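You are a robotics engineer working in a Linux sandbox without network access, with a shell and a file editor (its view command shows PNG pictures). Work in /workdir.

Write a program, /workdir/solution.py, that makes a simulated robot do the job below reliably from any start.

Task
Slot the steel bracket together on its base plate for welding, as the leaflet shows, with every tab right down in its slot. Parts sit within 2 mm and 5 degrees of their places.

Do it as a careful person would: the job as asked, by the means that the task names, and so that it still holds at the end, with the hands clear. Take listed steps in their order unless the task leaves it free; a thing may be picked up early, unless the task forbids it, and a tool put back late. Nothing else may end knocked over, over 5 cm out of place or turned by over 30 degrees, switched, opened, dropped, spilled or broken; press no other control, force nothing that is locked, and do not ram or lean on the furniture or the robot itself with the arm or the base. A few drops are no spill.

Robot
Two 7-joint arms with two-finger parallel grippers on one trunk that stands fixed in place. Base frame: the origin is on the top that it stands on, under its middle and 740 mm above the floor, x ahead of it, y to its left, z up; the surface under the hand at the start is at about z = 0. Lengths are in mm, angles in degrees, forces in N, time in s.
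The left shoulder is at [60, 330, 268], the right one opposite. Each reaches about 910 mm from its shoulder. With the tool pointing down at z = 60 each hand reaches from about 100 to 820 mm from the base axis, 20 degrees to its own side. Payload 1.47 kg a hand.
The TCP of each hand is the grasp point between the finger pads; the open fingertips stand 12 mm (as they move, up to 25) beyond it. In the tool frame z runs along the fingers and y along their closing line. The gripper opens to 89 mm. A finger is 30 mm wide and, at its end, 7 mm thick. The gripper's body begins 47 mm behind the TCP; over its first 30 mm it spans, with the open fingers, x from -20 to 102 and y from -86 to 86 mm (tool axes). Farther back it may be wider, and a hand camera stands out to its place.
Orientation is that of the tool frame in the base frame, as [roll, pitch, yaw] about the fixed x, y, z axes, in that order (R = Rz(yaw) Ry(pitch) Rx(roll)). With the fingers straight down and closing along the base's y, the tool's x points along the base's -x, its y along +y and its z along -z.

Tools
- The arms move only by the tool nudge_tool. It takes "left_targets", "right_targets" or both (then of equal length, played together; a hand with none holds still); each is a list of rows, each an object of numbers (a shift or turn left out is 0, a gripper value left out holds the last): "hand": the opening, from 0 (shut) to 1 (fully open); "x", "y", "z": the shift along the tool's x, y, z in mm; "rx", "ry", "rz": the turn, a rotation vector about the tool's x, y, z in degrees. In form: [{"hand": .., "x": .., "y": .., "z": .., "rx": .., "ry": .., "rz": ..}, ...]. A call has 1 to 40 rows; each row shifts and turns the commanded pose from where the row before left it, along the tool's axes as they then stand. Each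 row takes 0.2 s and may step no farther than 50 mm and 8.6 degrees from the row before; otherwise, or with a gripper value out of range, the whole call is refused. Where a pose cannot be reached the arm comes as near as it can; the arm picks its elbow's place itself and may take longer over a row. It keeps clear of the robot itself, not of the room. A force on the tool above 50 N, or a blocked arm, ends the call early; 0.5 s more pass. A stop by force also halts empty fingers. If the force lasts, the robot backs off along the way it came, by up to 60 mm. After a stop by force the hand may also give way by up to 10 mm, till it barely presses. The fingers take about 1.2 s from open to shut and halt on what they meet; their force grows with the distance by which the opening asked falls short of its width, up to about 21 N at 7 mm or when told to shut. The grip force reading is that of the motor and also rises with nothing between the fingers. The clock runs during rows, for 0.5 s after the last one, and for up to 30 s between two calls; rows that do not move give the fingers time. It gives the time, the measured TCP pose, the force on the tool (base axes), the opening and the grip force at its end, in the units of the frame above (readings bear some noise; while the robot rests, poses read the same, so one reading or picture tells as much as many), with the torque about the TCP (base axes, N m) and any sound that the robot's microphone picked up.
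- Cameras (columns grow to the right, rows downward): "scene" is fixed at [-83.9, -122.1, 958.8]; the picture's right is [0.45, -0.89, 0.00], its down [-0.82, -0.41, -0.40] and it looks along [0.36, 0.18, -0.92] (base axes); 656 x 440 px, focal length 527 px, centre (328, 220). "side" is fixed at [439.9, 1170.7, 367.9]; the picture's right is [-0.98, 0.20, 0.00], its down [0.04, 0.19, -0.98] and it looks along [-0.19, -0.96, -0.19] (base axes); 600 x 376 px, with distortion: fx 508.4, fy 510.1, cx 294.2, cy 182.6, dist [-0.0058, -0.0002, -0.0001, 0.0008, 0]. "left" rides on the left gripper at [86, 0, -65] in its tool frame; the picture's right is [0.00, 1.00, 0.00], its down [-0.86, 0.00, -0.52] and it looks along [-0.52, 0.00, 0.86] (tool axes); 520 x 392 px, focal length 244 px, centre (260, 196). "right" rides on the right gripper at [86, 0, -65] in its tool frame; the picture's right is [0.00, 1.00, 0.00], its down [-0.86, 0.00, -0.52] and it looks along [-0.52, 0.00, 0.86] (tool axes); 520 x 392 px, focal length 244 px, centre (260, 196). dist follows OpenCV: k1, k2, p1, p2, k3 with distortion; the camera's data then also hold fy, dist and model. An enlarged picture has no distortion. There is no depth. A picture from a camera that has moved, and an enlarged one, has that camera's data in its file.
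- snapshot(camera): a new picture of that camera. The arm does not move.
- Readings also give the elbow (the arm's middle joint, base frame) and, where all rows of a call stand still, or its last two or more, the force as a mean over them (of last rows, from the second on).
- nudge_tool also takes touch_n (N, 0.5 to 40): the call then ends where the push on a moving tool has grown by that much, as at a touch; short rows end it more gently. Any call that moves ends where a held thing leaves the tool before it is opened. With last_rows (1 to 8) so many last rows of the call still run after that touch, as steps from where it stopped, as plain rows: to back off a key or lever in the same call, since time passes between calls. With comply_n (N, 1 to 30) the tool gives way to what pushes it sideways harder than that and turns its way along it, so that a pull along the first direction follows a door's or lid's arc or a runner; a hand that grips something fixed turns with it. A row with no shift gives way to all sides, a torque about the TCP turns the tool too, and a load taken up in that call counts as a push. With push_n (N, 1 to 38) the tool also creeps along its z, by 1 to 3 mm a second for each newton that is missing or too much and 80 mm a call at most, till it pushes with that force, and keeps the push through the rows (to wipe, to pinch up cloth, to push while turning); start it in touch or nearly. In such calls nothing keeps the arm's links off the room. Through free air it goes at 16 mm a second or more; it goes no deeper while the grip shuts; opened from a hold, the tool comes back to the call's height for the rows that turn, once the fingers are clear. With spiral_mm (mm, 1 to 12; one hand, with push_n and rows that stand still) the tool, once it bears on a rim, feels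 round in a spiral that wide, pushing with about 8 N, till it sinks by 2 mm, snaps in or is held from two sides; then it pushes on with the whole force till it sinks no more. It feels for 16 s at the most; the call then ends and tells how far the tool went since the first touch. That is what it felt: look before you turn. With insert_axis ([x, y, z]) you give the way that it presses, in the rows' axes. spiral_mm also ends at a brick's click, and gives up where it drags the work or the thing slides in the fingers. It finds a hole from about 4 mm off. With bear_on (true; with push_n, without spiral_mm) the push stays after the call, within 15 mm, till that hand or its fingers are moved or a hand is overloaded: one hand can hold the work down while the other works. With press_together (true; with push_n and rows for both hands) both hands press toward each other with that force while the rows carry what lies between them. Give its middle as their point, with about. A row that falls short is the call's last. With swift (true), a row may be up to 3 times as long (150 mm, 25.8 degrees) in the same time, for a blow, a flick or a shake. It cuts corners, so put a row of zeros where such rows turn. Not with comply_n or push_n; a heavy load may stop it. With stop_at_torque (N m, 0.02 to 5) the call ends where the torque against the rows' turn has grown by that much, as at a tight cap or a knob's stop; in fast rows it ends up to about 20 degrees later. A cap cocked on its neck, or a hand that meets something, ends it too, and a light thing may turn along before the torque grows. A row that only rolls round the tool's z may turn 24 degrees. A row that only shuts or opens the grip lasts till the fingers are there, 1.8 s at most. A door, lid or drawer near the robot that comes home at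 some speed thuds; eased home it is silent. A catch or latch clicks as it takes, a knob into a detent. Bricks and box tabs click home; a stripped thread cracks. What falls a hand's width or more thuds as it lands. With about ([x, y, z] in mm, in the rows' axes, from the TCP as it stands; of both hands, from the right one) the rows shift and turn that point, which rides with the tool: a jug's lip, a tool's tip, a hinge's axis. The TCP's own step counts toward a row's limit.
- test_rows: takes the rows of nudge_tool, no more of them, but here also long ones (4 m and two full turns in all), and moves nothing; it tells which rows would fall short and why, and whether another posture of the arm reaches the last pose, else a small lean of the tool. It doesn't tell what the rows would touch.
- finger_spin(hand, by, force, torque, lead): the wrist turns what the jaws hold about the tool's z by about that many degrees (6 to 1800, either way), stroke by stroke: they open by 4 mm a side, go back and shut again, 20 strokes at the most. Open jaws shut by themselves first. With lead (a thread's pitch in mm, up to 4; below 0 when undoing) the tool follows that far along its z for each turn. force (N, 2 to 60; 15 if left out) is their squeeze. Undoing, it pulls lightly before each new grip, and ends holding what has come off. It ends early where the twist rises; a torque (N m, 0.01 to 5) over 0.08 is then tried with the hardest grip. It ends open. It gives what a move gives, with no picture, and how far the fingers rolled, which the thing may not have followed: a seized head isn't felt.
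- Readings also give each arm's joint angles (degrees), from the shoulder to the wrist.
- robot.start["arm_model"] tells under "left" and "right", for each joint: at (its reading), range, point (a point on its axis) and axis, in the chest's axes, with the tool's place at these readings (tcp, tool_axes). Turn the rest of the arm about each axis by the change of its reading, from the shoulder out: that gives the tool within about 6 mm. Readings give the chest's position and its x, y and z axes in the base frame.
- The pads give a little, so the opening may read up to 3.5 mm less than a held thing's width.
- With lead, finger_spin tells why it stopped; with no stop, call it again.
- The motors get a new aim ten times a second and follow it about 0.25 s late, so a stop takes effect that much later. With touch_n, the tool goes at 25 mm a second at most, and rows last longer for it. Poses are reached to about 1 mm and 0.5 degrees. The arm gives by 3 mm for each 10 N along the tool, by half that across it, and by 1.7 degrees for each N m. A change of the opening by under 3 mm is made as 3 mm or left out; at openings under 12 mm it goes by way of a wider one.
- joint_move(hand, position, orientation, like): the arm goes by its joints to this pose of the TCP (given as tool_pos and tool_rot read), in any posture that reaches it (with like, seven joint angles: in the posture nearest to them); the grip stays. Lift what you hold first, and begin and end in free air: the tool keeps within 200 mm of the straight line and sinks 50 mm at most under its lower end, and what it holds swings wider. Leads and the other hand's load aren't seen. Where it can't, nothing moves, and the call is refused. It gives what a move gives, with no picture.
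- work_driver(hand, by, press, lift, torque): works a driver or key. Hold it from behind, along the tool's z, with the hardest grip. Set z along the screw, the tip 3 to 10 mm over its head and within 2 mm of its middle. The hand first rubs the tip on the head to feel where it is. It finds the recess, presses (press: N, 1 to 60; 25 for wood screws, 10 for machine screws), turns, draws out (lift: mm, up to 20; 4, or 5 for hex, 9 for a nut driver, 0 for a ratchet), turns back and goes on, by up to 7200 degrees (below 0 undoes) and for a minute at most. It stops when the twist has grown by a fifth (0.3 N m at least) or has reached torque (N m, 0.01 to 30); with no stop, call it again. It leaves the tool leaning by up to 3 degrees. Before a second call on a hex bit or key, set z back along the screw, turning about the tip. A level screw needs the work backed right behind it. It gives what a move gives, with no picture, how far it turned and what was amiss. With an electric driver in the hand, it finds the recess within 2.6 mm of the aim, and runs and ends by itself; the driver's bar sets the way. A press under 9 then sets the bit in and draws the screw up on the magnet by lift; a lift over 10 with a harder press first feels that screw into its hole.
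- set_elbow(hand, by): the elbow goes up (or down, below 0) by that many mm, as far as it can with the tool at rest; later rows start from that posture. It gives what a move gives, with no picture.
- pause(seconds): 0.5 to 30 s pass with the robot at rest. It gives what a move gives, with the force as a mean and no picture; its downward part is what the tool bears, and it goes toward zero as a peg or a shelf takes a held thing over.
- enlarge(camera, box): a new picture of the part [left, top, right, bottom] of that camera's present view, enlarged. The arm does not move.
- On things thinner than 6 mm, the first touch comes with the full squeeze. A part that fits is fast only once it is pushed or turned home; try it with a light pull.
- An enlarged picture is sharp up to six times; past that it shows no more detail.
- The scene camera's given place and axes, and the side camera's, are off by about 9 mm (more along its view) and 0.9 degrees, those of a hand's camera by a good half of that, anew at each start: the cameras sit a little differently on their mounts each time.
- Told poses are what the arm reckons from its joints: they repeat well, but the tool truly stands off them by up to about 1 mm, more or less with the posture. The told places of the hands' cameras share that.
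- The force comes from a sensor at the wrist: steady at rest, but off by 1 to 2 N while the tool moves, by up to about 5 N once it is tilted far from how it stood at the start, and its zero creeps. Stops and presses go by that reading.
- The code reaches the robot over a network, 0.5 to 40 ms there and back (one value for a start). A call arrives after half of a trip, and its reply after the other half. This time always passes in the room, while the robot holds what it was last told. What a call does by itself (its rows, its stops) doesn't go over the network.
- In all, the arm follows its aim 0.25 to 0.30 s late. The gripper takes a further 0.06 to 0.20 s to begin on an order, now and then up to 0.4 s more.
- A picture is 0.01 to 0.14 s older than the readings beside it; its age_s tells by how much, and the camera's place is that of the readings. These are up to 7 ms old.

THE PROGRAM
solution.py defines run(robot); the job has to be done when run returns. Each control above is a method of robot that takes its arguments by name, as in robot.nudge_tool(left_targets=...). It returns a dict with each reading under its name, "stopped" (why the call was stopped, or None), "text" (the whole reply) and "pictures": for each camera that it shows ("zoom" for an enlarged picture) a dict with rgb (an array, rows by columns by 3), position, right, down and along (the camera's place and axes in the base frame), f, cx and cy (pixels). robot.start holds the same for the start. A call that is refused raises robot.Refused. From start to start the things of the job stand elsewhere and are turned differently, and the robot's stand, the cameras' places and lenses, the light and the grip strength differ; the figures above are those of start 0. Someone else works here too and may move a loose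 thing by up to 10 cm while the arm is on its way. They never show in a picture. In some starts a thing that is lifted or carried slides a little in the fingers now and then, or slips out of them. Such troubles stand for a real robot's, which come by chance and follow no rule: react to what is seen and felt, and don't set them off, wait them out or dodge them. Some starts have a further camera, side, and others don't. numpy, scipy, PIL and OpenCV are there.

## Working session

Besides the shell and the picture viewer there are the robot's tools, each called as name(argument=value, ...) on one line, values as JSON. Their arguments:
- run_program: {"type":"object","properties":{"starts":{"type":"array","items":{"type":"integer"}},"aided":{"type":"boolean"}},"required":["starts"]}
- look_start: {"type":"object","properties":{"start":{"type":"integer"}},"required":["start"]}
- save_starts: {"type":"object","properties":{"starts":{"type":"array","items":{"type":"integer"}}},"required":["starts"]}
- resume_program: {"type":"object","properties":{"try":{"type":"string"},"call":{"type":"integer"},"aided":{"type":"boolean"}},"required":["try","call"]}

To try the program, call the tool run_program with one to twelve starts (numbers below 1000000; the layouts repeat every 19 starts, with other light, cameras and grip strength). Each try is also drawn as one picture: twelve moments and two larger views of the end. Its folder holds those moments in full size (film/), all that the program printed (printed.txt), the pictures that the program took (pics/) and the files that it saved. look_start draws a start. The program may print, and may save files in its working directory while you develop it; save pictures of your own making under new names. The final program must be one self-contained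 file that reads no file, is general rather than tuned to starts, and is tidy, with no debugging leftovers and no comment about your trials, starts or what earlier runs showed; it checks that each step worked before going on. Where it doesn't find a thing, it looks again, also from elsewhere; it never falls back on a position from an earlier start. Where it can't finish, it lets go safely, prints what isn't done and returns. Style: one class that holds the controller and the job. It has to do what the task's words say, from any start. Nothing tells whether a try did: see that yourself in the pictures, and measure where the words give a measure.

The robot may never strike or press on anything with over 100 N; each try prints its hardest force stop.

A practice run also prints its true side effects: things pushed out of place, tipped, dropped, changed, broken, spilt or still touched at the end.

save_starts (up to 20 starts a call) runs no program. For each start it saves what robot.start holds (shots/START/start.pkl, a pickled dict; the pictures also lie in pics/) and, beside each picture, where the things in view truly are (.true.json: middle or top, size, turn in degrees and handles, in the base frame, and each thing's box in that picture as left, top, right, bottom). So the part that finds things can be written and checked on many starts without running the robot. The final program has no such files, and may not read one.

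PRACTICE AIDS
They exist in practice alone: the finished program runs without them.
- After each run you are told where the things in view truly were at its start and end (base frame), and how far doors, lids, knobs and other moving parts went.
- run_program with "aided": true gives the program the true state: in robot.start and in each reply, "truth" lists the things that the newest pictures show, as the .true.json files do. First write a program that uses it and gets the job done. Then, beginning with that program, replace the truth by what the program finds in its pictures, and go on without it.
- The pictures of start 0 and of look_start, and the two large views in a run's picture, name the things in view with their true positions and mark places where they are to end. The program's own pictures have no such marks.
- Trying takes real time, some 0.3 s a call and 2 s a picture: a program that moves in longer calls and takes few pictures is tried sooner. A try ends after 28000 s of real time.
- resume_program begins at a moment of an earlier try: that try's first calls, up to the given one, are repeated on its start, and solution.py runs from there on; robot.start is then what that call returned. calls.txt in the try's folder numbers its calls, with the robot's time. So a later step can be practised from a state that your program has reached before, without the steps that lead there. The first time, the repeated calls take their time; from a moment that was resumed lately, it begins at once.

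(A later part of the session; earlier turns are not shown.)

run_program(starts=[22,0,1,2,3,10,11,15,19,21], aided=true)

```text
start 22: the program ran to its end; ended at 1055 s after 584 calls; force stops 0; side effects: none; picture: runs/027_start22/film.png
truly, at the start (base frame, mm): slotted base plate middle [310.0, 112.0, 5.0], turned 124.0 degrees; long web middle [310.0, 265.0, 40.0], turned 0.0 degrees; cross rib middle [310.0, 315.0, 44.0], turned 0.0 degrees; end plate middle [310.0, 365.0, 29.0], turned 0.0 degrees; cross rib middle [310.0, -65.0, 44.0], turned 0.0 degrees; end plate middle [310.0, -115.0, 29.0], turned 0.0 degrees; top plate middle [359.0, -201.0, 16.0], turned -1.0 degrees; round boss middle [159.0, -216.0, 15.0], turned -166.0 degrees; leaflet middle [577.0, 41.0, 133.0], turned -83.0 degrees; parts bin middle [650.0, -370.0, 35.0], turned -87.0 degrees; arc screen middle [830.0, 100.0, 194.0], turned 0.0 degrees
truly, at the end (base frame, mm): slotted base plate middle [310.0, 112.0, 5.0], turned 124.0 degrees; long web middle [310.0, 112.0, 35.0], turned 125.0 degrees; cross rib middle [296.0, 133.0, 39.0], turned -146.0 degrees; end plate middle [268.0, 173.0, 24.0], turned 34.0 degrees; cross rib middle [324.0, 92.0, 39.0], turned 35.0 degrees; end plate middle [352.0, 51.0, 24.0], turned 35.0 degrees; top plate middle [310.0, 113.0, 74.0], turned -55.0 degrees; round boss middle [310.0, 113.0, 86.0], turned -121.0 degrees
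The bracket is fitted up, every part right down.

start 0: the program ran to its end; ended at 1034 s after 541 calls; force stops 0; side effects: none; picture: runs/027_start0/film.png
truly, at the start (base frame, mm): slotted base plate middle [199.0, 29.0, 5.0], turned 83.0 degrees; long web middle [260.0, 215.0, 40.0], turned 0.0 degrees; cross rib middle [260.0, 265.0, 44.0], turned 0.0 degrees; end plate middle [260.0, 315.0, 29.0], turned 0.0 degrees; cross rib middle [260.0, -115.0, 44.0], turned 0.0 degrees; end plate middle [260.0, -165.0, 29.0], turned 0.0 degrees; top plate middle [300.0, -247.0, 16.0], turned -6.0 degrees; round boss middle [87.0, -220.0, 15.0], turned 50.0 degrees; leaflet middle [548.0, 167.0, 133.0], turned -88.0 degrees; parts bin middle [600.0, -420.0, 35.0], turned -87.0 degrees; arc screen middle [780.0, 50.0, 194.0], turned 0.0 degrees
truly, at the end (base frame, mm): slotted base plate middle [199.0, 28.0, 5.0], turned 83.0 degrees; long web middle [199.0, 29.0, 35.0], turned 83.0 degrees; cross rib middle [202.0, 53.0, 39.0], turned 173.0 degrees; end plate middle [209.0, 102.0, 24.0], turned -7.0 degrees; cross rib middle [196.0, 4.0, 39.0], turned -7.0 degrees; end plate middle [191.0, -45.0, 24.0], turned -7.0 degrees; top plate middle [199.0, 29.0, 74.0], turned -97.0 degrees; round boss middle [200.0, 29.0, 86.0], turned 115.0 degrees; parts bin middle [600.0, -420.0, 35.0], turned -87.0 degrees; parts bin middle [600.0, 520.0, 35.0], turned -93.0 degrees; leaflet middle [549.0, 167.0, 133.0], turned -88.0 degrees
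The bracket is fitted up, every part right down.

start 1: the program ran to its end; ended at 897 s after 468 calls; force stops 0; side effects: none; picture: runs/027_start1/film.png
truly, at the start (base frame, mm): slotted base plate middle [240.0, 79.0, 5.0], turned 162.0 degrees; long web middle [310.0, 265.0, 40.0], turned 0.0 degrees; cross rib middle [310.0, 315.0, 44.0], turned 0.0 degrees; end plate middle [310.0, 365.0, 29.0], turned 0.0 degrees; cross rib middle [310.0, -65.0, 44.0], turned 0.0 degrees; end plate middle [310.0, -115.0, 29.0], turned 0.0 degrees; top plate middle [350.0, -200.0, 16.0], turned 0.0 degrees; round boss middle [431.0, 118.0, 15.0], turned 106.0 degrees; leaflet middle [584.0, 86.0, 133.0], turned -91.0 degrees
truly, at the end (base frame, mm): slotted base plate middle [240.0, 80.0, 5.0], turned 162.0 degrees; long web middle [240.0, 80.0, 35.0], turned -18.0 degrees; cross rib middle [216.0, 87.0, 39.0], turned 72.0 degrees; end plate middle [170.0, 102.0, 24.0], turned 72.0 degrees; cross rib middle [264.0, 72.0, 39.0], turned -108.0 degrees; end plate middle [310.0, 57.0, 24.0], turned -108.0 degrees; top plate middle [240.0, 79.0, 74.0], turned -18.0 degrees; round boss middle [240.0, 79.0, 86.0], turned 102.0 degrees
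The bracket is fitted up, every part right down.

start 2: the program ran to its end; ended at 847 s after 467 calls; force stops 0; side effects: none; picture: runs/027_start2/film.png
truly, at the start (base frame, mm): slotted base plate middle [284.0, 95.0, 5.0], turned -91.0 degrees; long web middle [310.0, 265.0, 40.0], turned 0.0 degrees; cross rib middle [310.0, 315.0, 44.0], turned 0.0 degrees; end plate middle [310.0, 365.0, 29.0], turned 0.0 degrees; cross rib middle [310.0, -65.0, 44.0], turned 0.0 degrees; end plate middle [310.0, -115.0, 29.0], turned 0.0 degrees; top plate middle [357.0, -196.0, 16.0], turned -1.0 degrees; round boss middle [121.0, 74.0, 15.0], turned 91.0 degrees; leaflet middle [589.0, 35.0, 133.0], turned -87.0 degrees; parts bin middle [650.0, -370.0, 35.0], turned -87.0 degrees; arc screen middle [830.0, 100.0, 194.0], turned 0.0 degrees
truly, at the end (base frame, mm): slotted base plate middle [284.0, 95.0, 5.0], turned -91.0 degrees; long web middle [284.0, 95.0, 35.0], turned 89.0 degrees; cross rib middle [284.0, 119.0, 39.0], turned -1.0 degrees; end plate middle [284.0, 168.0, 24.0], turned 0.0 degrees; cross rib middle [284.0, 70.0, 39.0], turned -1.0 degrees; end plate middle [283.0, 21.0, 24.0], turned -1.0 degrees; top plate middle [284.0, 95.0, 74.0], turned -90.0 degrees; round boss middle [284.0, 95.0, 86.0], turned -76.0 degrees
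The bracket is fitted up, every part right down.

start 3: the program ran to its end; ended at 905 s after 498 calls; force stops 0; side effects: none; picture: runs/027_start3/film.png
truly, at the start (base frame, mm): slotted base plate middle [310.0, 112.0, 5.0], turned 124.0 degrees; long web middle [310.0, 265.0, 40.0], turned 0.0 degrees; cross rib middle [310.0, 315.0, 44.0], turned 0.0 degrees; end plate middle [310.0, 365.0, 29.0], turned 0.0 degrees; cross rib middle [310.0, -65.0, 44.0], turned 0.0 degrees; end plate middle [310.0, -115.0, 29.0], turned 0.0 degrees; top plate middle [359.0, -201.0, 16.0], turned -1.0 degrees; round boss middle [159.0, -216.0, 15.0], turned -166.0 degrees; leaflet middle [577.0, 41.0, 133.0], turned -83.0 degrees; parts bin middle [650.0, 570.0, 35.0], turned -93.0 degrees; arc screen middle [830.0, 100.0, 194.0], turned 0.0 degrees
truly, at the end (base frame, mm): slotted base plate middle [310.0, 112.0, 5.0], turned 124.0 degrees; long web middle [310.0, 112.0, 35.0], turned 124.0 degrees; cross rib middle [296.0, 133.0, 39.0], turned 34.0 degrees; end plate middle [268.0, 173.0, 24.0], turned 34.0 degrees; cross rib middle [324.0, 92.0, 39.0], turned 34.0 degrees; end plate middle [352.0, 51.0, 24.0], turned 34.0 degrees; top plate middle [310.0, 112.0, 74.0], turned -56.0 degrees; round boss middle [310.0, 112.0, 86.0], turned -116.0 degrees
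The bracket is fitted up, every part right down.

start 10: the program ran to its end; ended at 974 s after 537 calls; force stops 0; side effects: none; picture: runs/027_start10/film.png
truly, at the start (base frame, mm): slotted base plate middle [238.0, 83.0, 5.0], turned -83.0 degrees; long web middle [310.0, 265.0, 40.0], turned 0.0 degrees; cross rib middle [310.0, 315.0, 44.0], turned 0.0 degrees; end plate middle [310.0, 365.0, 29.0], turned 0.0 degrees; cross rib middle [310.0, -65.0, 44.0], turned 0.0 degrees; end plate middle [310.0, -115.0, 29.0], turned 0.0 degrees; top plate middle [350.0, -200.0, 16.0], turned 0.0 degrees; round boss middle [167.0, -204.0, 15.0], turned -112.0 degrees; leaflet middle [567.0, 132.0, 133.0], turned -98.0 degrees; parts bin middle [650.0, -370.0, 35.0], turned -87.0 degrees; arc screen middle [830.0, 100.0, 194.0], turned 0.0 degrees
truly, at the end (base frame, mm): slotted base plate middle [238.0, 83.0, 5.0], turned -83.0 degrees; long web middle [238.0, 83.0, 35.0], turned -83.0 degrees; cross rib middle [235.0, 108.0, 39.0], turned -173.0 degrees; end plate middle [230.0, 156.0, 24.0], turned 7.0 degrees; cross rib middle [241.0, 58.0, 39.0], turned 6.0 degrees; end plate middle [247.0, 10.0, 24.0], turned 7.0 degrees; top plate middle [238.0, 82.0, 74.0], turned -84.0 degrees; round boss middle [238.0, 82.0, 86.0], turned -61.0 degrees
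The bracket is fitted up, every part right down.

start 11: the program ran to its end; ended at 1028 s after 500 calls; force stops 0; side effects: none; picture: runs/027_start11/film.png
truly, at the start (base frame, mm): slotted base plate middle [291.0, 98.0, 5.0], turned -59.0 degrees; long web middle [310.0, 265.0, 40.0], turned 0.0 degrees; cross rib middle [310.0, 315.0, 44.0], turned 0.0 degrees; end plate middle [310.0, 365.0, 29.0], turned 0.0 degrees; cross rib middle [310.0, -65.0, 44.0], turned 0.0 degrees; end plate middle [310.0, -115.0, 29.0], turned 0.0 degrees; top plate middle [345.0, -205.0, 16.0], turned 7.0 degrees; round boss middle [238.0, -144.0, 15.0], turned 150.0 degrees; leaflet middle [613.0, 80.0, 133.0], turned -88.0 degrees; arc screen middle [830.0, 100.0, 194.0], turned 0.0 degrees; parts bin middle [650.0, -370.0, 35.0], turned -87.0 degrees; parts bin middle [650.0, 570.0, 35.0], turned -93.0 degrees
truly, at the end (base frame, mm): slotted base plate middle [290.0, 100.0, 5.0], turned -57.0 degrees; long web middle [290.0, 100.0, 35.0], turned 124.0 degrees; cross rib middle [304.0, 79.0, 39.0], turned 34.0 degrees; end plate middle [249.0, 161.0, 24.0], turned 33.0 degrees; cross rib middle [276.0, 121.0, 39.0], turned 33.0 degrees; end plate middle [331.0, 38.0, 24.0], turned 34.0 degrees; top plate middle [290.0, 100.0, 74.0], turned -57.0 degrees; round boss middle [290.0, 101.0, 86.0], turned 109.0 degrees
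The bracket is fitted up, every part right down.

start 15: the program ran to its end; ended at 933 s after 479 calls; force stops 0; side effects: none; picture: runs/027_start15/film.png
truly, at the start (base frame, mm): slotted base plate middle [250.0, 88.0, 5.0], turned -33.0 degrees; long web middle [260.0, 215.0, 40.0], turned 0.0 degrees; cross rib middle [260.0, 265.0, 44.0], turned 0.0 degrees; end plate middle [260.0, 315.0, 29.0], turned 0.0 degrees; cross rib middle [260.0, -115.0, 44.0], turned 0.0 degrees; end plate middle [260.0, -165.0, 29.0], turned 0.0 degrees; top plate middle [300.0, -250.0, 16.0], turned 0.0 degrees; round boss middle [218.0, -203.0, 15.0], turned 96.0 degrees; leaflet middle [521.0, 95.0, 133.0], turned -97.0 degrees; arc screen middle [780.0, 50.0, 194.0], turned 0.0 degrees; parts bin middle [600.0, -420.0, 35.0], turned -87.0 degrees; parts bin middle [600.0, 520.0, 35.0], turned -93.0 degrees
truly, at the end (base frame, mm): slotted base plate middle [250.0, 88.0, 5.0], turned -33.0 degrees; long web middle [250.0, 88.0, 35.0], turned -33.0 degrees; cross rib middle [229.0, 102.0, 39.0], turned 57.0 degrees; end plate middle [312.0, 48.0, 24.0], turned 56.0 degrees; cross rib middle [271.0, 74.0, 39.0], turned -123.0 degrees; end plate middle [188.0, 128.0, 24.0], turned 56.0 degrees; top plate middle [250.0, 88.0, 74.0], turned -33.0 degrees; round boss middle [250.0, 88.0, 86.0], turned -172.0 degrees; parts bin middle [600.0, -420.0, 35.0], turned -87.0 degrees; parts bin middle [600.0, 520.0, 35.0], turned -93.0 degrees
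The bracket is fitted up, every part right down.

start 19: the program ran to its end; ended at 1115 s after 694 calls; force stops 0; side effects: none; picture: runs/027_start19/film.png
truly, at the start (base frame, mm): slotted base plate middle [199.0, 29.0, 5.0], turned 83.0 degrees; long web middle [260.0, 215.0, 40.0], turned 0.0 degrees; cross rib middle [260.0, 265.0, 44.0], turned 0.0 degrees; end plate middle [260.0, 315.0, 29.0], turned 0.0 degrees; cross rib middle [260.0, -115.0, 44.0], turned 0.0 degrees; end plate middle [260.0, -165.0, 29.0], turned 0.0 degrees; top plate middle [300.0, -247.0, 16.0], turned -6.0 degrees; round boss middle [87.0, -220.0, 15.0], turned 50.0 degrees; leaflet middle [548.0, 167.0, 133.0], turned -88.0 degrees; arc screen middle [780.0, 50.0, 194.0], turned 0.0 degrees; parts bin middle [600.0, -420.0, 35.0], turned -87.0 degrees
truly, at the end (base frame, mm): slotted base plate middle [199.0, 29.0, 5.0], turned 83.0 degrees; long web middle [199.0, 28.0, 35.0], turned 83.0 degrees; cross rib middle [203.0, 53.0, 39.0], turned -7.0 degrees; end plate middle [208.0, 102.0, 24.0], turned -7.0 degrees; cross rib middle [196.0, 4.0, 39.0], turned -7.0 degrees; end plate middle [190.0, -45.0, 24.0], turned -8.0 degrees; top plate middle [199.0, 29.0, 74.0], turned -97.0 degrees; round boss middle [199.0, 28.0, 86.0], turned -157.0 degrees; parts bin middle [600.0, -420.0, 35.0], turned -87.0 degrees; parts bin middle [600.0, 520.0, 35.0], turned -93.0 degrees; leaflet middle [548.0, 167.0, 133.0], turned -88.0 degrees
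The bracket is fitted up, every part right down.

start 21: the program ran to its end; ended at 992 s after 510 calls; force stops 0; side effects: none; picture: runs/027_start21/film.png
truly, at the start (base frame, mm): slotted base plate middle [284.0, 95.0, 5.0], turned -91.0 degrees; long web middle [310.0, 265.0, 40.0], turned 0.0 degrees; cross rib middle [310.0, 315.0, 44.0], turned 0.0 degrees; end plate middle [310.0, 365.0, 29.0], turned 0.0 degrees; cross rib middle [310.0, -65.0, 44.0], turned 0.0 degrees; end plate middle [310.0, -115.0, 29.0], turned 0.0 degrees; top plate middle [357.0, -196.0, 16.0], turned -1.0 degrees; round boss middle [121.0, 74.0, 15.0], turned 91.0 degrees; leaflet middle [589.0, 35.0, 133.0], turned -87.0 degrees
truly, at the end (base frame, mm): slotted base plate middle [284.0, 95.0, 5.0], turned -91.0 degrees; long web middle [284.0, 94.0, 35.0], turned 89.0 degrees; cross rib middle [284.0, 119.0, 39.0], turned -1.0 degrees; end plate middle [283.0, 21.0, 24.0], turned 179.0 degrees; cross rib middle [283.0, 70.0, 39.0], turned -1.0 degrees; end plate middle [285.0, 169.0, 24.0], turned -1.0 degrees; top plate middle [284.0, 94.0, 74.0], turned -91.0 degrees; round boss middle [283.0, 94.0, 86.0], turned 15.0 degrees
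The bracket is fitted up, every part right down.
```

```bash
cd /workdir && ls && cat build.sh && wc -l src/* && ls runs | tail -30
```

```text
build.sh
dev
pics
runs
shots
solution.py
src
src_v1
src_v2
start0
#!/bin/bash
cd /workdir
python3 - "$1" "${2:-()}" "${3:-0}" "${4:-0}" "${5:-0}" <<'P'
import sys
parts=[open(f'src/{n}.py').read().strip('\n') for n in ('a_geometry','b_parts','b2_hand','c_vision','d_controller')]
text='\n\n\n'.join(parts)+'\n'
if sys.argv[1]=='final':
    text=''.join(l for l in text.splitlines(True) if '#DBG' not in l)
else:
    text+=open('dev/debug.py').read().replace('DROPS',sys.argv[2]).replace('SEED',sys.argv[3]).replace("< NOGRIP","< "+sys.argv[4]).replace("MOVES",sys.argv[5])
open('solution.py','w').write(text)
compile(text,'solution.py','exec')
print(len(text.splitlines()),'lines')
P
  201 src/a_geometry.py
  103 src/b2_hand.py
   78 src/b_parts.py
  330 src/c_vision.py
  819 src/d_controller.py
 1531 total
021_start18
022_start12
023_start12
024_start12
025_start12
025_start14
025_start17
025_start18
025_start20
025_start23
025_start4
025_start6
026_start13
026_start14
026_start16
026_start18
026_start22
026_start5
026_start7
026_start9
027_start0
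027_start1
027_start10
027_start11
027_start15
027_start19
027_start2
027_start21
027_start22
027_start3
```

```bash
cd /workdir && for d in runs/027*; do echo -n "$d: "; for k in bumped blocked joint_move "place failed" "Not done"; do echo -n "$k=$(cat $d/log.txt $d/printed.txt 2>/dev/null | grep -c "$k") "; done; echo; done
```

```text
runs/027_start0: bumped=0 blocked=0 joint_move=0 place failed=0 Not done=0 
runs/027_start1: bumped=0 blocked=0 joint_move=0 place failed=0 Not done=0 
runs/027_start10: bumped=0 blocked=0 joint_move=0 place failed=0 Not done=0 
runs/027_start11: bumped=0 blocked=0 joint_move=0 place failed=0 Not done=0 
runs/027_start15: bumped=0 blocked=0 joint_move=0 place failed=0 Not done=0 
runs/027_start19: bumped=0 blocked=0 joint_move=0 place failed=0 Not done=0 
runs/027_start2: bumped=0 blocked=0 joint_move=0 place failed=0 Not done=0 
runs/027_start21: bumped=0 blocked=0 joint_move=1 place failed=0 Not done=0 
runs/027_start22: bumped=0 blocked=0 joint_move=1 place failed=0 Not done=0 
runs/027_start3: bumped=0 blocked=0 joint_move=0 place failed=0 Not done=0 
```

```bash
cd /workdir && cp -r src src_v3 && ./build.sh final && sed -n 1,400p solution.py
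```

```text
1497 lines
"""Fits up the steel bracket on its base plate: long web, cross ribs, end plates, top plate, round boss.

Every part is found by fitting its edge model to pictures of the hand cameras, which are first calibrated on
the base plate. A held part is lined up with its slots in one picture that shows both, and eased down by touch.
Lengths are in mm, angles in degrees, forces in N; poses are 4 x 4 matrices.
"""
from contextlib import suppress
from functools import lru_cache
from heapq import heappop, heappush
from itertools import combinations, count, islice, product
from operator import itemgetter
from types import SimpleNamespace

import cv2
import numpy as np
from scipy.ndimage import gaussian_filter1d, maximum_filter
from scipy.optimize import least_squares
from scipy.spatial import ConvexHull
from scipy.spatial.transform import Rotation

first_of = itemgetter(0)

# ---------------------------------------------------------------- poses


def pose(place=(0, 0, 0), turn=None):
    T = np.eye(4)
    T[:3, 3] = place
    if turn is not None:
        T[:3, :3] = turn
    return T


def posed(place=(0, 0, 0), roll=0.0, pitch=0.0, yaw=0.0):
    return pose(place, Rotation.from_euler("xyz", [roll, pitch, yaw], degrees=True).as_matrix())


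def twist(v):
    return pose(v[:3], Rotation.from_rotvec(np.array(v[3:], float), degrees=True).as_matrix())


def untwist(T):
    return np.r_[T[:3, 3], Rotation.from_matrix(T[:3, :3]).as_rotvec(degrees=True)]


def inv(T):
    return pose(-T[:3, :3].T @ T[:3, 3], T[:3, :3].T)


def apply(T, points):
    return np.asarray(points, float) @ T[:3, :3].T + T[:3, 3]


def raised(T, by):
    return pose((0, 0, by)) @ T


def yaw_of(T):
    return float(np.degrees(np.arctan2(T[1, 0], T[0, 0])))


def levelled(T, height):
    return posed((*T[:2, 3], height), yaw=yaw_of(T))


def lean_of(T):
    """How far a tool is from pointing straight down."""
    return float(np.degrees(np.arccos(np.clip(-T[2, 2], -1, 1))))


def wrap(angle):
    return (angle + 180) % 360 - 180


def apart(A, B):
    """The level distance between two poses."""
    return float(np.linalg.norm(A[:2, 3] - B[:2, 3]))


def alike(A, B, within):
    """Whether two poses differ by less than this many mm and degrees."""
    return np.abs(untwist(inv(A) @ B)).max() < within


# ---------------------------------------------------------------- edge models

CELL = 0.25


def box(x, y, width, height):
    return [(x + a * width / 2, y + b * height / 2) for a, b in ((-1, -1), (1, -1), (1, 1), (-1, 1))]


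def circle(x, y, diameter, sides=36):
    turns = np.arange(sides) * 2 * np.pi / sides
    return list(zip(x + diameter / 2 * np.cos(turns), y + diameter / 2 * np.sin(turns)))


def mirrored(half):
    return half + [(-u, v) for u, v in reversed(half)]


def tab(middle, width, length=8.5, chamfer=1.5):
    a, b = middle - width / 2, middle + width / 2
    return [(a, 0), (a, chamfer - length), (a + chamfer, -length),
            (b - chamfer, -length), (b, chamfer - length), (b, 0)]


def loop_edges(loop, low, high, spacing):
    """Points on the edges of a drawn-out loop: place, direction, normals of both faces, and whether it is sharp."""
    sides = np.roll(loop, -1, 0) - loop
    lengths = np.linalg.norm(sides, axis=1)
    sides = sides / lengths[:, None]
    normals = np.c_[sides[:, 1], -sides[:, 0]]

    def spread(length):
        count = max(1, int(length / spacing))
        return (np.arange(count) + 0.5) / count * length

    rows = []
    for i, corner in enumerate(loop):
        for level, up in ((low, -1), (high, 1)):
            rows += [[*(corner + s * sides[i]), level, *sides[i], 0, *normals[i], 0, 0, 0, up, 1]
                     for s in spread(lengths[i])]
        sharp = normals[i] @ normals[i - 1] < 0.93
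        rows += [[*corner, low + s, 0, 0, 1, *normals[i], 0, *normals[i - 1], 0, sharp] for s in spread(high - low)]
    return rows


def prism(loops, low, high, upright=False, spacing=1.5):
    """An outline with holes, drawn out between two levels along z (along y when upright)."""
    loops = [np.array(loop, float) for loop in loops]
    axes = [0, 2, 1] if upright else [0, 1, 2]
    corner, far = np.r_[loops[0].min(0), low], np.r_[loops[0].max(0), high]
    solid = np.zeros(np.ceil((far - corner)[1::-1] / CELL).astype(int) + 1, np.uint8)
    cv2.fillPoly(solid, [np.round((loop - corner[:2]) / CELL * 16).astype(np.int32) for loop in loops], 1, shift=4)
    gap = cv2.distanceTransform(1 - solid, cv2.DIST_L2, 5) * CELL
    solid = cv2.erode(solid, np.ones((3, 3), np.uint8), borderValue=0) > 0
    rows = []
    for k, loop in enumerate(loops):
        anticlockwise = cv2.contourArea(loop.astype(np.float32), True) > 0
        rows += loop_edges(loop if anticlockwise == (k == 0) else loop[::-1], low, high, spacing)
    columns = [start + axis for start in (0, 3, 6, 9) for axis in axes] + [12]
    return SimpleNamespace(axes=axes, corner=corner, far=far, solid=solid, gap=gap, edges=np.array(rows)[:, columns])


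def model(name, prisms, grooves=(), **facts):
    edges = np.concatenate([p.edges for p in prisms])
    points = edges[:, :3]
    middle = (points.min(0) + points.max(0)) / 2
    return SimpleNamespace(name=name, prisms=prisms, points=points, tangents=edges[:, 3:6],
                           faces=(edges[:, 6:9], edges[:, 9:12]), sharp=edges[:, 12] > 0, middle=middle,
                           radius=np.linalg.norm(points - middle, axis=1).max(),
                           corners=points[ConvexHull(points).vertices], grooves=grooves, **facts)


def distance_to(part, T, points):
    """How far each of the points is from the part at T."""
    points, gaps = apply(inv(T), points), []
    for p in part.prisms:
        near = np.clip(points[:, p.axes], p.corner, p.far)
        cells = np.round((near[:, :2] - p.corner[:2]) / CELL).astype(int)
        gaps.append(np.hypot(p.gap[cells[:, 1], cells[:, 0]], np.linalg.norm(points[:, p.axes] - near, axis=1)))
    return np.min(gaps, 0)


def overlaps(part, T, others, share=0.15):
    """Whether the part at T would reach well into the bench, or with this share of it into any of the others."""
    points = apply(T, (part.points - 2.8 * sum(part.faces))[part.sharp])
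    return points[:, 2].min() < -3 or any(np.mean(distance_to(*other, points) == 0) > share for other in others)


def hidden_by(part, T, points, eye):
    """Which of the points the part at T hides from the eye."""
    points, eye = apply(inv(T), points), apply(inv(T), eye)
    hidden = np.zeros(len(points), bool)
    for p in part.prisms:
        start = points[:, p.axes]
        ray = eye[p.axes] - start
        ray[np.abs(ray) < 1e-9] = 1e-9
        a, b = (p.corner + 0.15 - start) / ray, (p.far - 0.15 - start) / ray
        enter, leave = np.maximum(np.minimum(a, b).max(1), 0), np.minimum(np.maximum(a, b).min(1), 1)
        through = enter < leave
        steps = enter[through, None] + (leave - enter)[through, None] * np.linspace(0, 1, 40)
        inside = start[through, None, :2] + steps[..., None] * ray[through, None, :2]
        cells = np.round((inside - p.corner[:2]) / CELL).astype(int)
        hidden[through] |= p.solid[cells[..., 1], cells[..., 0]].any(1)
    return hidden


def visible(part, T, eye, others, above):
    """Indices of the part's edge points, higher than the given level of the part, that show from the eye."""
    sight = apply(inv(T), eye) - part.points
    a, b = ((sight * face).sum(1) > 0 for face in part.faces)
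    points = apply(T, part.points)
    keep = np.flatnonzero(np.where(part.sharp, a | b, a ^ b) & (part.points[:, 2] > above))
    for other, place in [(part, T), *others]:
        keep = keep[~hidden_by(other, place, points[keep], eye)]
    return keep


# ---------------------------------------------------------------- the parts
# A part's origin is the middle of the face that it stands on when fitted; the base plate's is on its top.
# rest: height of the origin where the part is kept; cover: level of the part up to which it is hidden there;
# grip: usual place along the part and height of the fingertips; stages: heights over the seat at which it meets
# the work, from the first on; seats: in the base plate's frame; pinches: the pairs of opposite faces that fingers
# can close on, the usual pair first.


def pinch(middle, width, patch, leans, roll=180, pitch=0):
    """Opposite faces this far apart, with the size of the patch that both pads touch, for fingers that come
    with this roll and pitch and may lean that far about their closing line."""
    return SimpleNamespace(frame=posed(middle, roll, pitch), width=width, patch=patch, leans=leans)


def on_edge(middle, width, length):
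    """The top and bottom edges of an upright plate, for fingers that come towards its face."""
    return [pinch(middle, width, (length, 6), 45, -90, pitch) for pitch in (0, 180)]


SLOT = 6.7
BASE = model("base plate", [prism(
    [box(0, 0, 190, 130)] + [box(a * 48, 0, 20.7, SLOT) for a in (-1, 1)]
    + [hole for a in (-1, 1) for b in (-1, 1)
       for hole in (box(a * 25, b * 32, SLOT, 20.7), box(a * 74, b * 19, SLOT, 14.7), circle(a * 58, b * 49, 11, 18))],
    -10, 0, spacing=2.0)], rest=10.0, cover=-3, turn_step=2)
WEB = model("long web", [prism([mirrored(
    tab(48, 20) + [(70, 0), (70, 30), (40, 60), (29.9, 60), (28.4, 58.5), (28.4, 29.5), (21.6, 29.5), (21.6, 58.5),
                   (20.1, 60)])], -3, 3, upright=True)],
    rest=14.8, cover=11, turn_step=3, weight=3.5, grip=(0, 34), stages=(8.5,), seats=[posed()],
    pinches=[pinch((0, 0, 30), 6, (140, 60), 180), *on_edge((0, 0, 30), 60, 72)])
RIB = model("cross rib", [prism([mirrored(
    [(3.4, 30.5), (3.4, 1.5), (4.9, 0)] + tab(32, 20) + [(50, 0), (50, 12), (27, 60), (10, 60), (10, 66), (8.5, 67.5)]
)], -3, 3, upright=True)],
    rest=14.8, cover=11, turn_step=4, weight=2.3, grip=(-23, 29), stages=(60, 29.5, 8.5),
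    seats=[posed((a * 25, 0, 0), yaw=90) for a in (-1, 1)],
    pinches=[pinch((0, 0, 30), 6, (100, 60), 180), *on_edge((0, 0, 33.75), 67.5, 22),
             *on_edge((-26, 0, 25.75), 68.5, 22), *on_edge((26, 0, 25.75), 68.5, 22)])
END = model("end plate", [prism([mirrored(tab(19, 14) + [(32, 0), (32, 28), (24, 36)])], -3, 3, True, 1.0)],
            rest=14.8, cover=11, turn_step=4, weight=1.0, grip=(-23, 13), stages=(8.5,),
            seats=[posed((a * 74, 0, 0), yaw=90) for a in (-1, 1)],
            pinches=[pinch((0, 0, 18), 6, (64, 36), 180), *on_edge((-19, 0, 13.75), 44.5, 12),
                     *on_edge((19, 0, 13.75), 44.5, 12), *(pinch((0, 0, 14), 64, (28, 6), 45, -90, p) for p in (-90, 90))])
TOP = model("top plate", [prism(
    [box(0, 0, 92, 56), box(-25, 0, SLOT, 20.7), box(25, 0, SLOT, 20.7), circle(0, 0, 18.7)], 0, 8)],
    rest=12.0, cover=2, turn_step=3, weight=2.9, grip=(0, -8), stages=(7.5,), seats=[posed((0, 0, 60))],
    pinches=[pinch((0, 0, 4), 56, (92, 8), 45), *(pinch((0, 0, 4), 8, (92, 56), 90, -90, p) for p in (0, 180))])
BOSS = model("round boss", [prism([circle(0, 0, 32, 72), circle(0, 0, 12.6)], 0, 21.3),
                            prism([circle(0, 0, 18), circle(0, 0, 12)], -7, 0)],
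             rest=7.0, cover=2, turn_step=180, weight=1.3, grip=(0, 3), stages=(7,), seats=[posed((0, 0, 68))],
             pinches=[pinch((0, 0, 10.6), 32, (1, 21), 180)])
PARTS = (WEB, RIB, END, TOP, BOSS)


def clamps(length):
    return [prism([box(side * (length / 2 + 7.5), 0, 15, 22)], 0, 3, spacing=2.0) for side in (-1, 1)]


def rack(length, grooves):
    """A wooden rack with grooves at these places across it."""
    walls = [grooves[0] - 20, *(groove + side for groove in grooves for side in (-3.75, 3.75)), grooves[-1] + 20]
    lands = [prism([box(0, (a + b) / 2, length, b - a)], 0, 24, spacing=2.0) for a, b in zip(walls[::2], walls[1::2])]
    return model("rack", lands + clamps(length), grooves, rest=0.0, cover=8, turn_step=3)


GROOVE_FLOOR = 6.3
FIXTURES = (rack(150, (-50, 0, 50)), rack(110, (-25, 25)),
            model("block", [prism([box(0, 0, 70, 36)], 0, 12)] + clamps(70), rest=0.0, cover=1, turn_step=4))


def turns_of(part, step=15):
    """The turns about its upright axis that leave a part the same."""
    return [posed(yaw=yaw) for yaw in range(0, 360, step if part is BOSS else 180)]


def off_seat(part, seat, T):
    """How far a part at T is from a seat: sideways, in height and in angle."""
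    miss = min((untwist(inv(seat @ turn) @ T) for turn in turns_of(part)), key=lambda miss: abs(miss[5]))
    return np.linalg.norm(miss[:2]), abs(miss[2]), np.linalg.norm(miss[3:5] if part is BOSS else miss[3:])


# ---------------------------------------------------------------- the hand and its grips

MOUNT = pose((86, 0, -65), np.array([[0, 1, 0], [-0.8559, 0, -0.5171], [-0.5171, 0, 0.8559]]).T)
BODY_HULLS = [list(product((-40, 40), (-55, 55), (-60, -280))), list(product((20, 104), (-25, 25), (-45, -100)))]
WAY_IN = (0, 7, 16, 28, 45)


def tip_length(opening):
    """How far the fingertips stand beyond the TCP."""
    return np.sqrt(55 ** 2 - (opening / 2 - 9) ** 2) - 30


def finger_hulls(opening, grow=0.0):
    """Convex bodies round the fingers and their links, in the tool's frame."""
    tip, inner, outer = tip_length(opening) + grow / 2, opening / 2, opening / 2 + grow
    finger = [(inner, tip), (outer + 7, tip), (outer + 14, tip - 8), (inner, tip - 45), (outer + 14, tip - 45)]
    links = [(inner, tip - 36), (outer + 20, tip - 34), (0, -55), (outer + 43, -55), (outer + 25, -77)]
    return [[(x, side * y, z) for x in (-15 - grow, 15 + grow) for y, z in shape]
            for side in (-1, 1) for shape in (finger, links)]


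@lru_cache(maxsize=None)
def hand_shape(opening):
    """Points all over the hand, and the planes that bound each of its convex bodies."""
    hulls = [ConvexHull(corners) for corners in finger_hulls(opening) + BODY_HULLS]
    lines = [hull.points[list(pair)] for hull in hulls
             for pair in {pair for face in hull.simplices for pair in combinations(sorted(face), 2)}]
    points = [np.linspace(a, b, int(np.linalg.norm(a - b) / (4 if max(a[2], b[2]) > -40 else 9)) + 2) for a, b in lines]
    return np.concatenate(points), [hull.equations for hull in hulls]


def swept(tool, opening, backs=(0,)):
    """Points all over the hand, at these distances back from a tool pose."""
    return np.concatenate([apply(tool, hand_shape(opening)[0] - (0, 0, back)) for back in backs])


def gap_to_things(things, points):
    gaps = [50.0]
    for thing, T in things:
        near = np.linalg.norm(points - apply(T, thing.middle), axis=1) < thing.radius + 10
        if near.any():
            gaps.append(distance_to(thing, T, points[near]).min())
    return min(gaps)


def gap_to_hand(tool, opening, points):
    points = apply(inv(tool), points)
    return min((points @ planes[:, :3].T + planes[:, 3]).max(1).min() for planes in hand_shape(opening)[1])


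def make_grip(part, tips, width, cost, pads=(0, 0, -12)):
    """A grip: the tool's pose in the part's frame, where the pads bear, and whether it does for fitting the part."""
    tool = tips @ pose((0, 0, -tip_length(width)))
    fits = tool[2, 2] < -0.85 and abs(tool[1, 1]) > 0.99 and (part is BOSS or apply(inv(tool), part.middle)[0] > -3)
    if fits:
        earlier = PARTS[:[p.name for p in PARTS].index(part.name) + 1]
        work = [(BASE, pose())] + [(p, seat) for p in earlier for seat in p.seats if seat is not part.seats[0]]
        fits = gap_to_things(work, swept(part.seats[0] @ tool, width + 10)) > 2.5
        cost += lean_of(tool) / 25
    return SimpleNamespace(tool=tool, width=width, cost=cost, fits=fits, pads=inv(tool) @ tips @ pose(pads))


def grips_by(part, faces):
    """The grips on a pair of faces that can bear the part however it is turned."""
    xs, zs = (np.linspace(-size / 2, size / 2, int(size) + 1) for size in faces.patch)
    patch = apply(faces.frame, [(x, 0, z) for x in xs for z in zs])
    if faces.width < 10:
        patch = patch[distance_to(part, pose(), patch) == 0]
    for lean in range(-faces.leans, min(faces.leans, 179) + 1, 15):
        aim = faces.frame @ posed(pitch=lean)
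        places, middle = apply(inv(aim), patch)[:, ::2], apply(inv(aim), part.middle)[::2]
        for offset in range(-48, 49, 8 if faces.width < 10 else 4):
            strip = places[np.abs(places[:, 0] - offset) < 14]
            for depth in ((16, 22, 29) if faces.width < 10 else (5.5, 7.5, 10, 16)) if len(strip) else ():
                tip = strip[:, 1].min() + depth
                touch = strip[strip[:, 1] < tip - 0.4]
                centre = touch.mean(0)
                hold = 42 * np.linalg.norm(touch - centre, axis=1).mean()
                strain = part.weight * np.linalg.norm(centre - middle) / (hold + 1)
                if strain < 0.45 and hold > 80:
                    cost = 0.5 + 3 * strain + 4 / (tip - centre[1] + 2) + abs(centre[0] - offset) / 12
                    yield make_grip(part, aim @ pose((offset, 0, tip)), faces.width, cost,
                                    (centre[0] - offset, 0, centre[1] - tip))


@lru_cache(maxsize=None)
def grips_of(name):
    """All grips on a part, the usual one first."""
    part = next(part for part in PARTS if part.name == name)
    usual = make_grip(part, posed((part.grip[0], 0, part.grip[1]), roll=180), part.pinches[0].width, 0)
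    grips = [grip for faces in part.pinches for grip in grips_by(part, faces)
             if gap_to_things([(part, pose())], swept(grip.tool, grip.width + 4)) > 1.5]
    return [usual, *sorted(grips, key=lambda grip: grip.cost)]


def takeovers(part, tool, width):
    """Grips by which the other hand can take over, and then fit, a part that is held with this tool pose."""
    shut, leaving = swept(tool, width), swept(tool, width + 10, WAY_IN[::2])
    for grip, turn in product([grip for grip in grips_of(part.name) if grip.fits], turns_of(part, 90)):
        taker = turn @ grip.tool
        if (gap_to_hand(taker, grip.width, shut) > 3 and gap_to_hand(taker, grip.width, leaving) > 3
                and gap_to_hand(tool, width, swept(taker, grip.width + 12, WAY_IN[::2])) > 3):
            yield turn, grip


# ---------------------------------------------------------------- pictures


def make_view(picture, camera, blind=()):
    """A picture with the pose of its camera; blind lists convex bodies (their corners) that block the sight."""
    rgb = np.asarray(picture["rgb"], np.float32)
    view = SimpleNamespace(rgb=rgb, camera=camera, f=picture["f"], field=edge_field(rgb),
                           centre=np.array([picture["cx"], picture["cy"]]) - 0.5,
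                           clear=np.zeros(rgb.shape[:2], np.uint8))
    view.clear[4:-4, 4:-4] = 1
    return blinded(view, blind)


def blinded(view, bodies):
```

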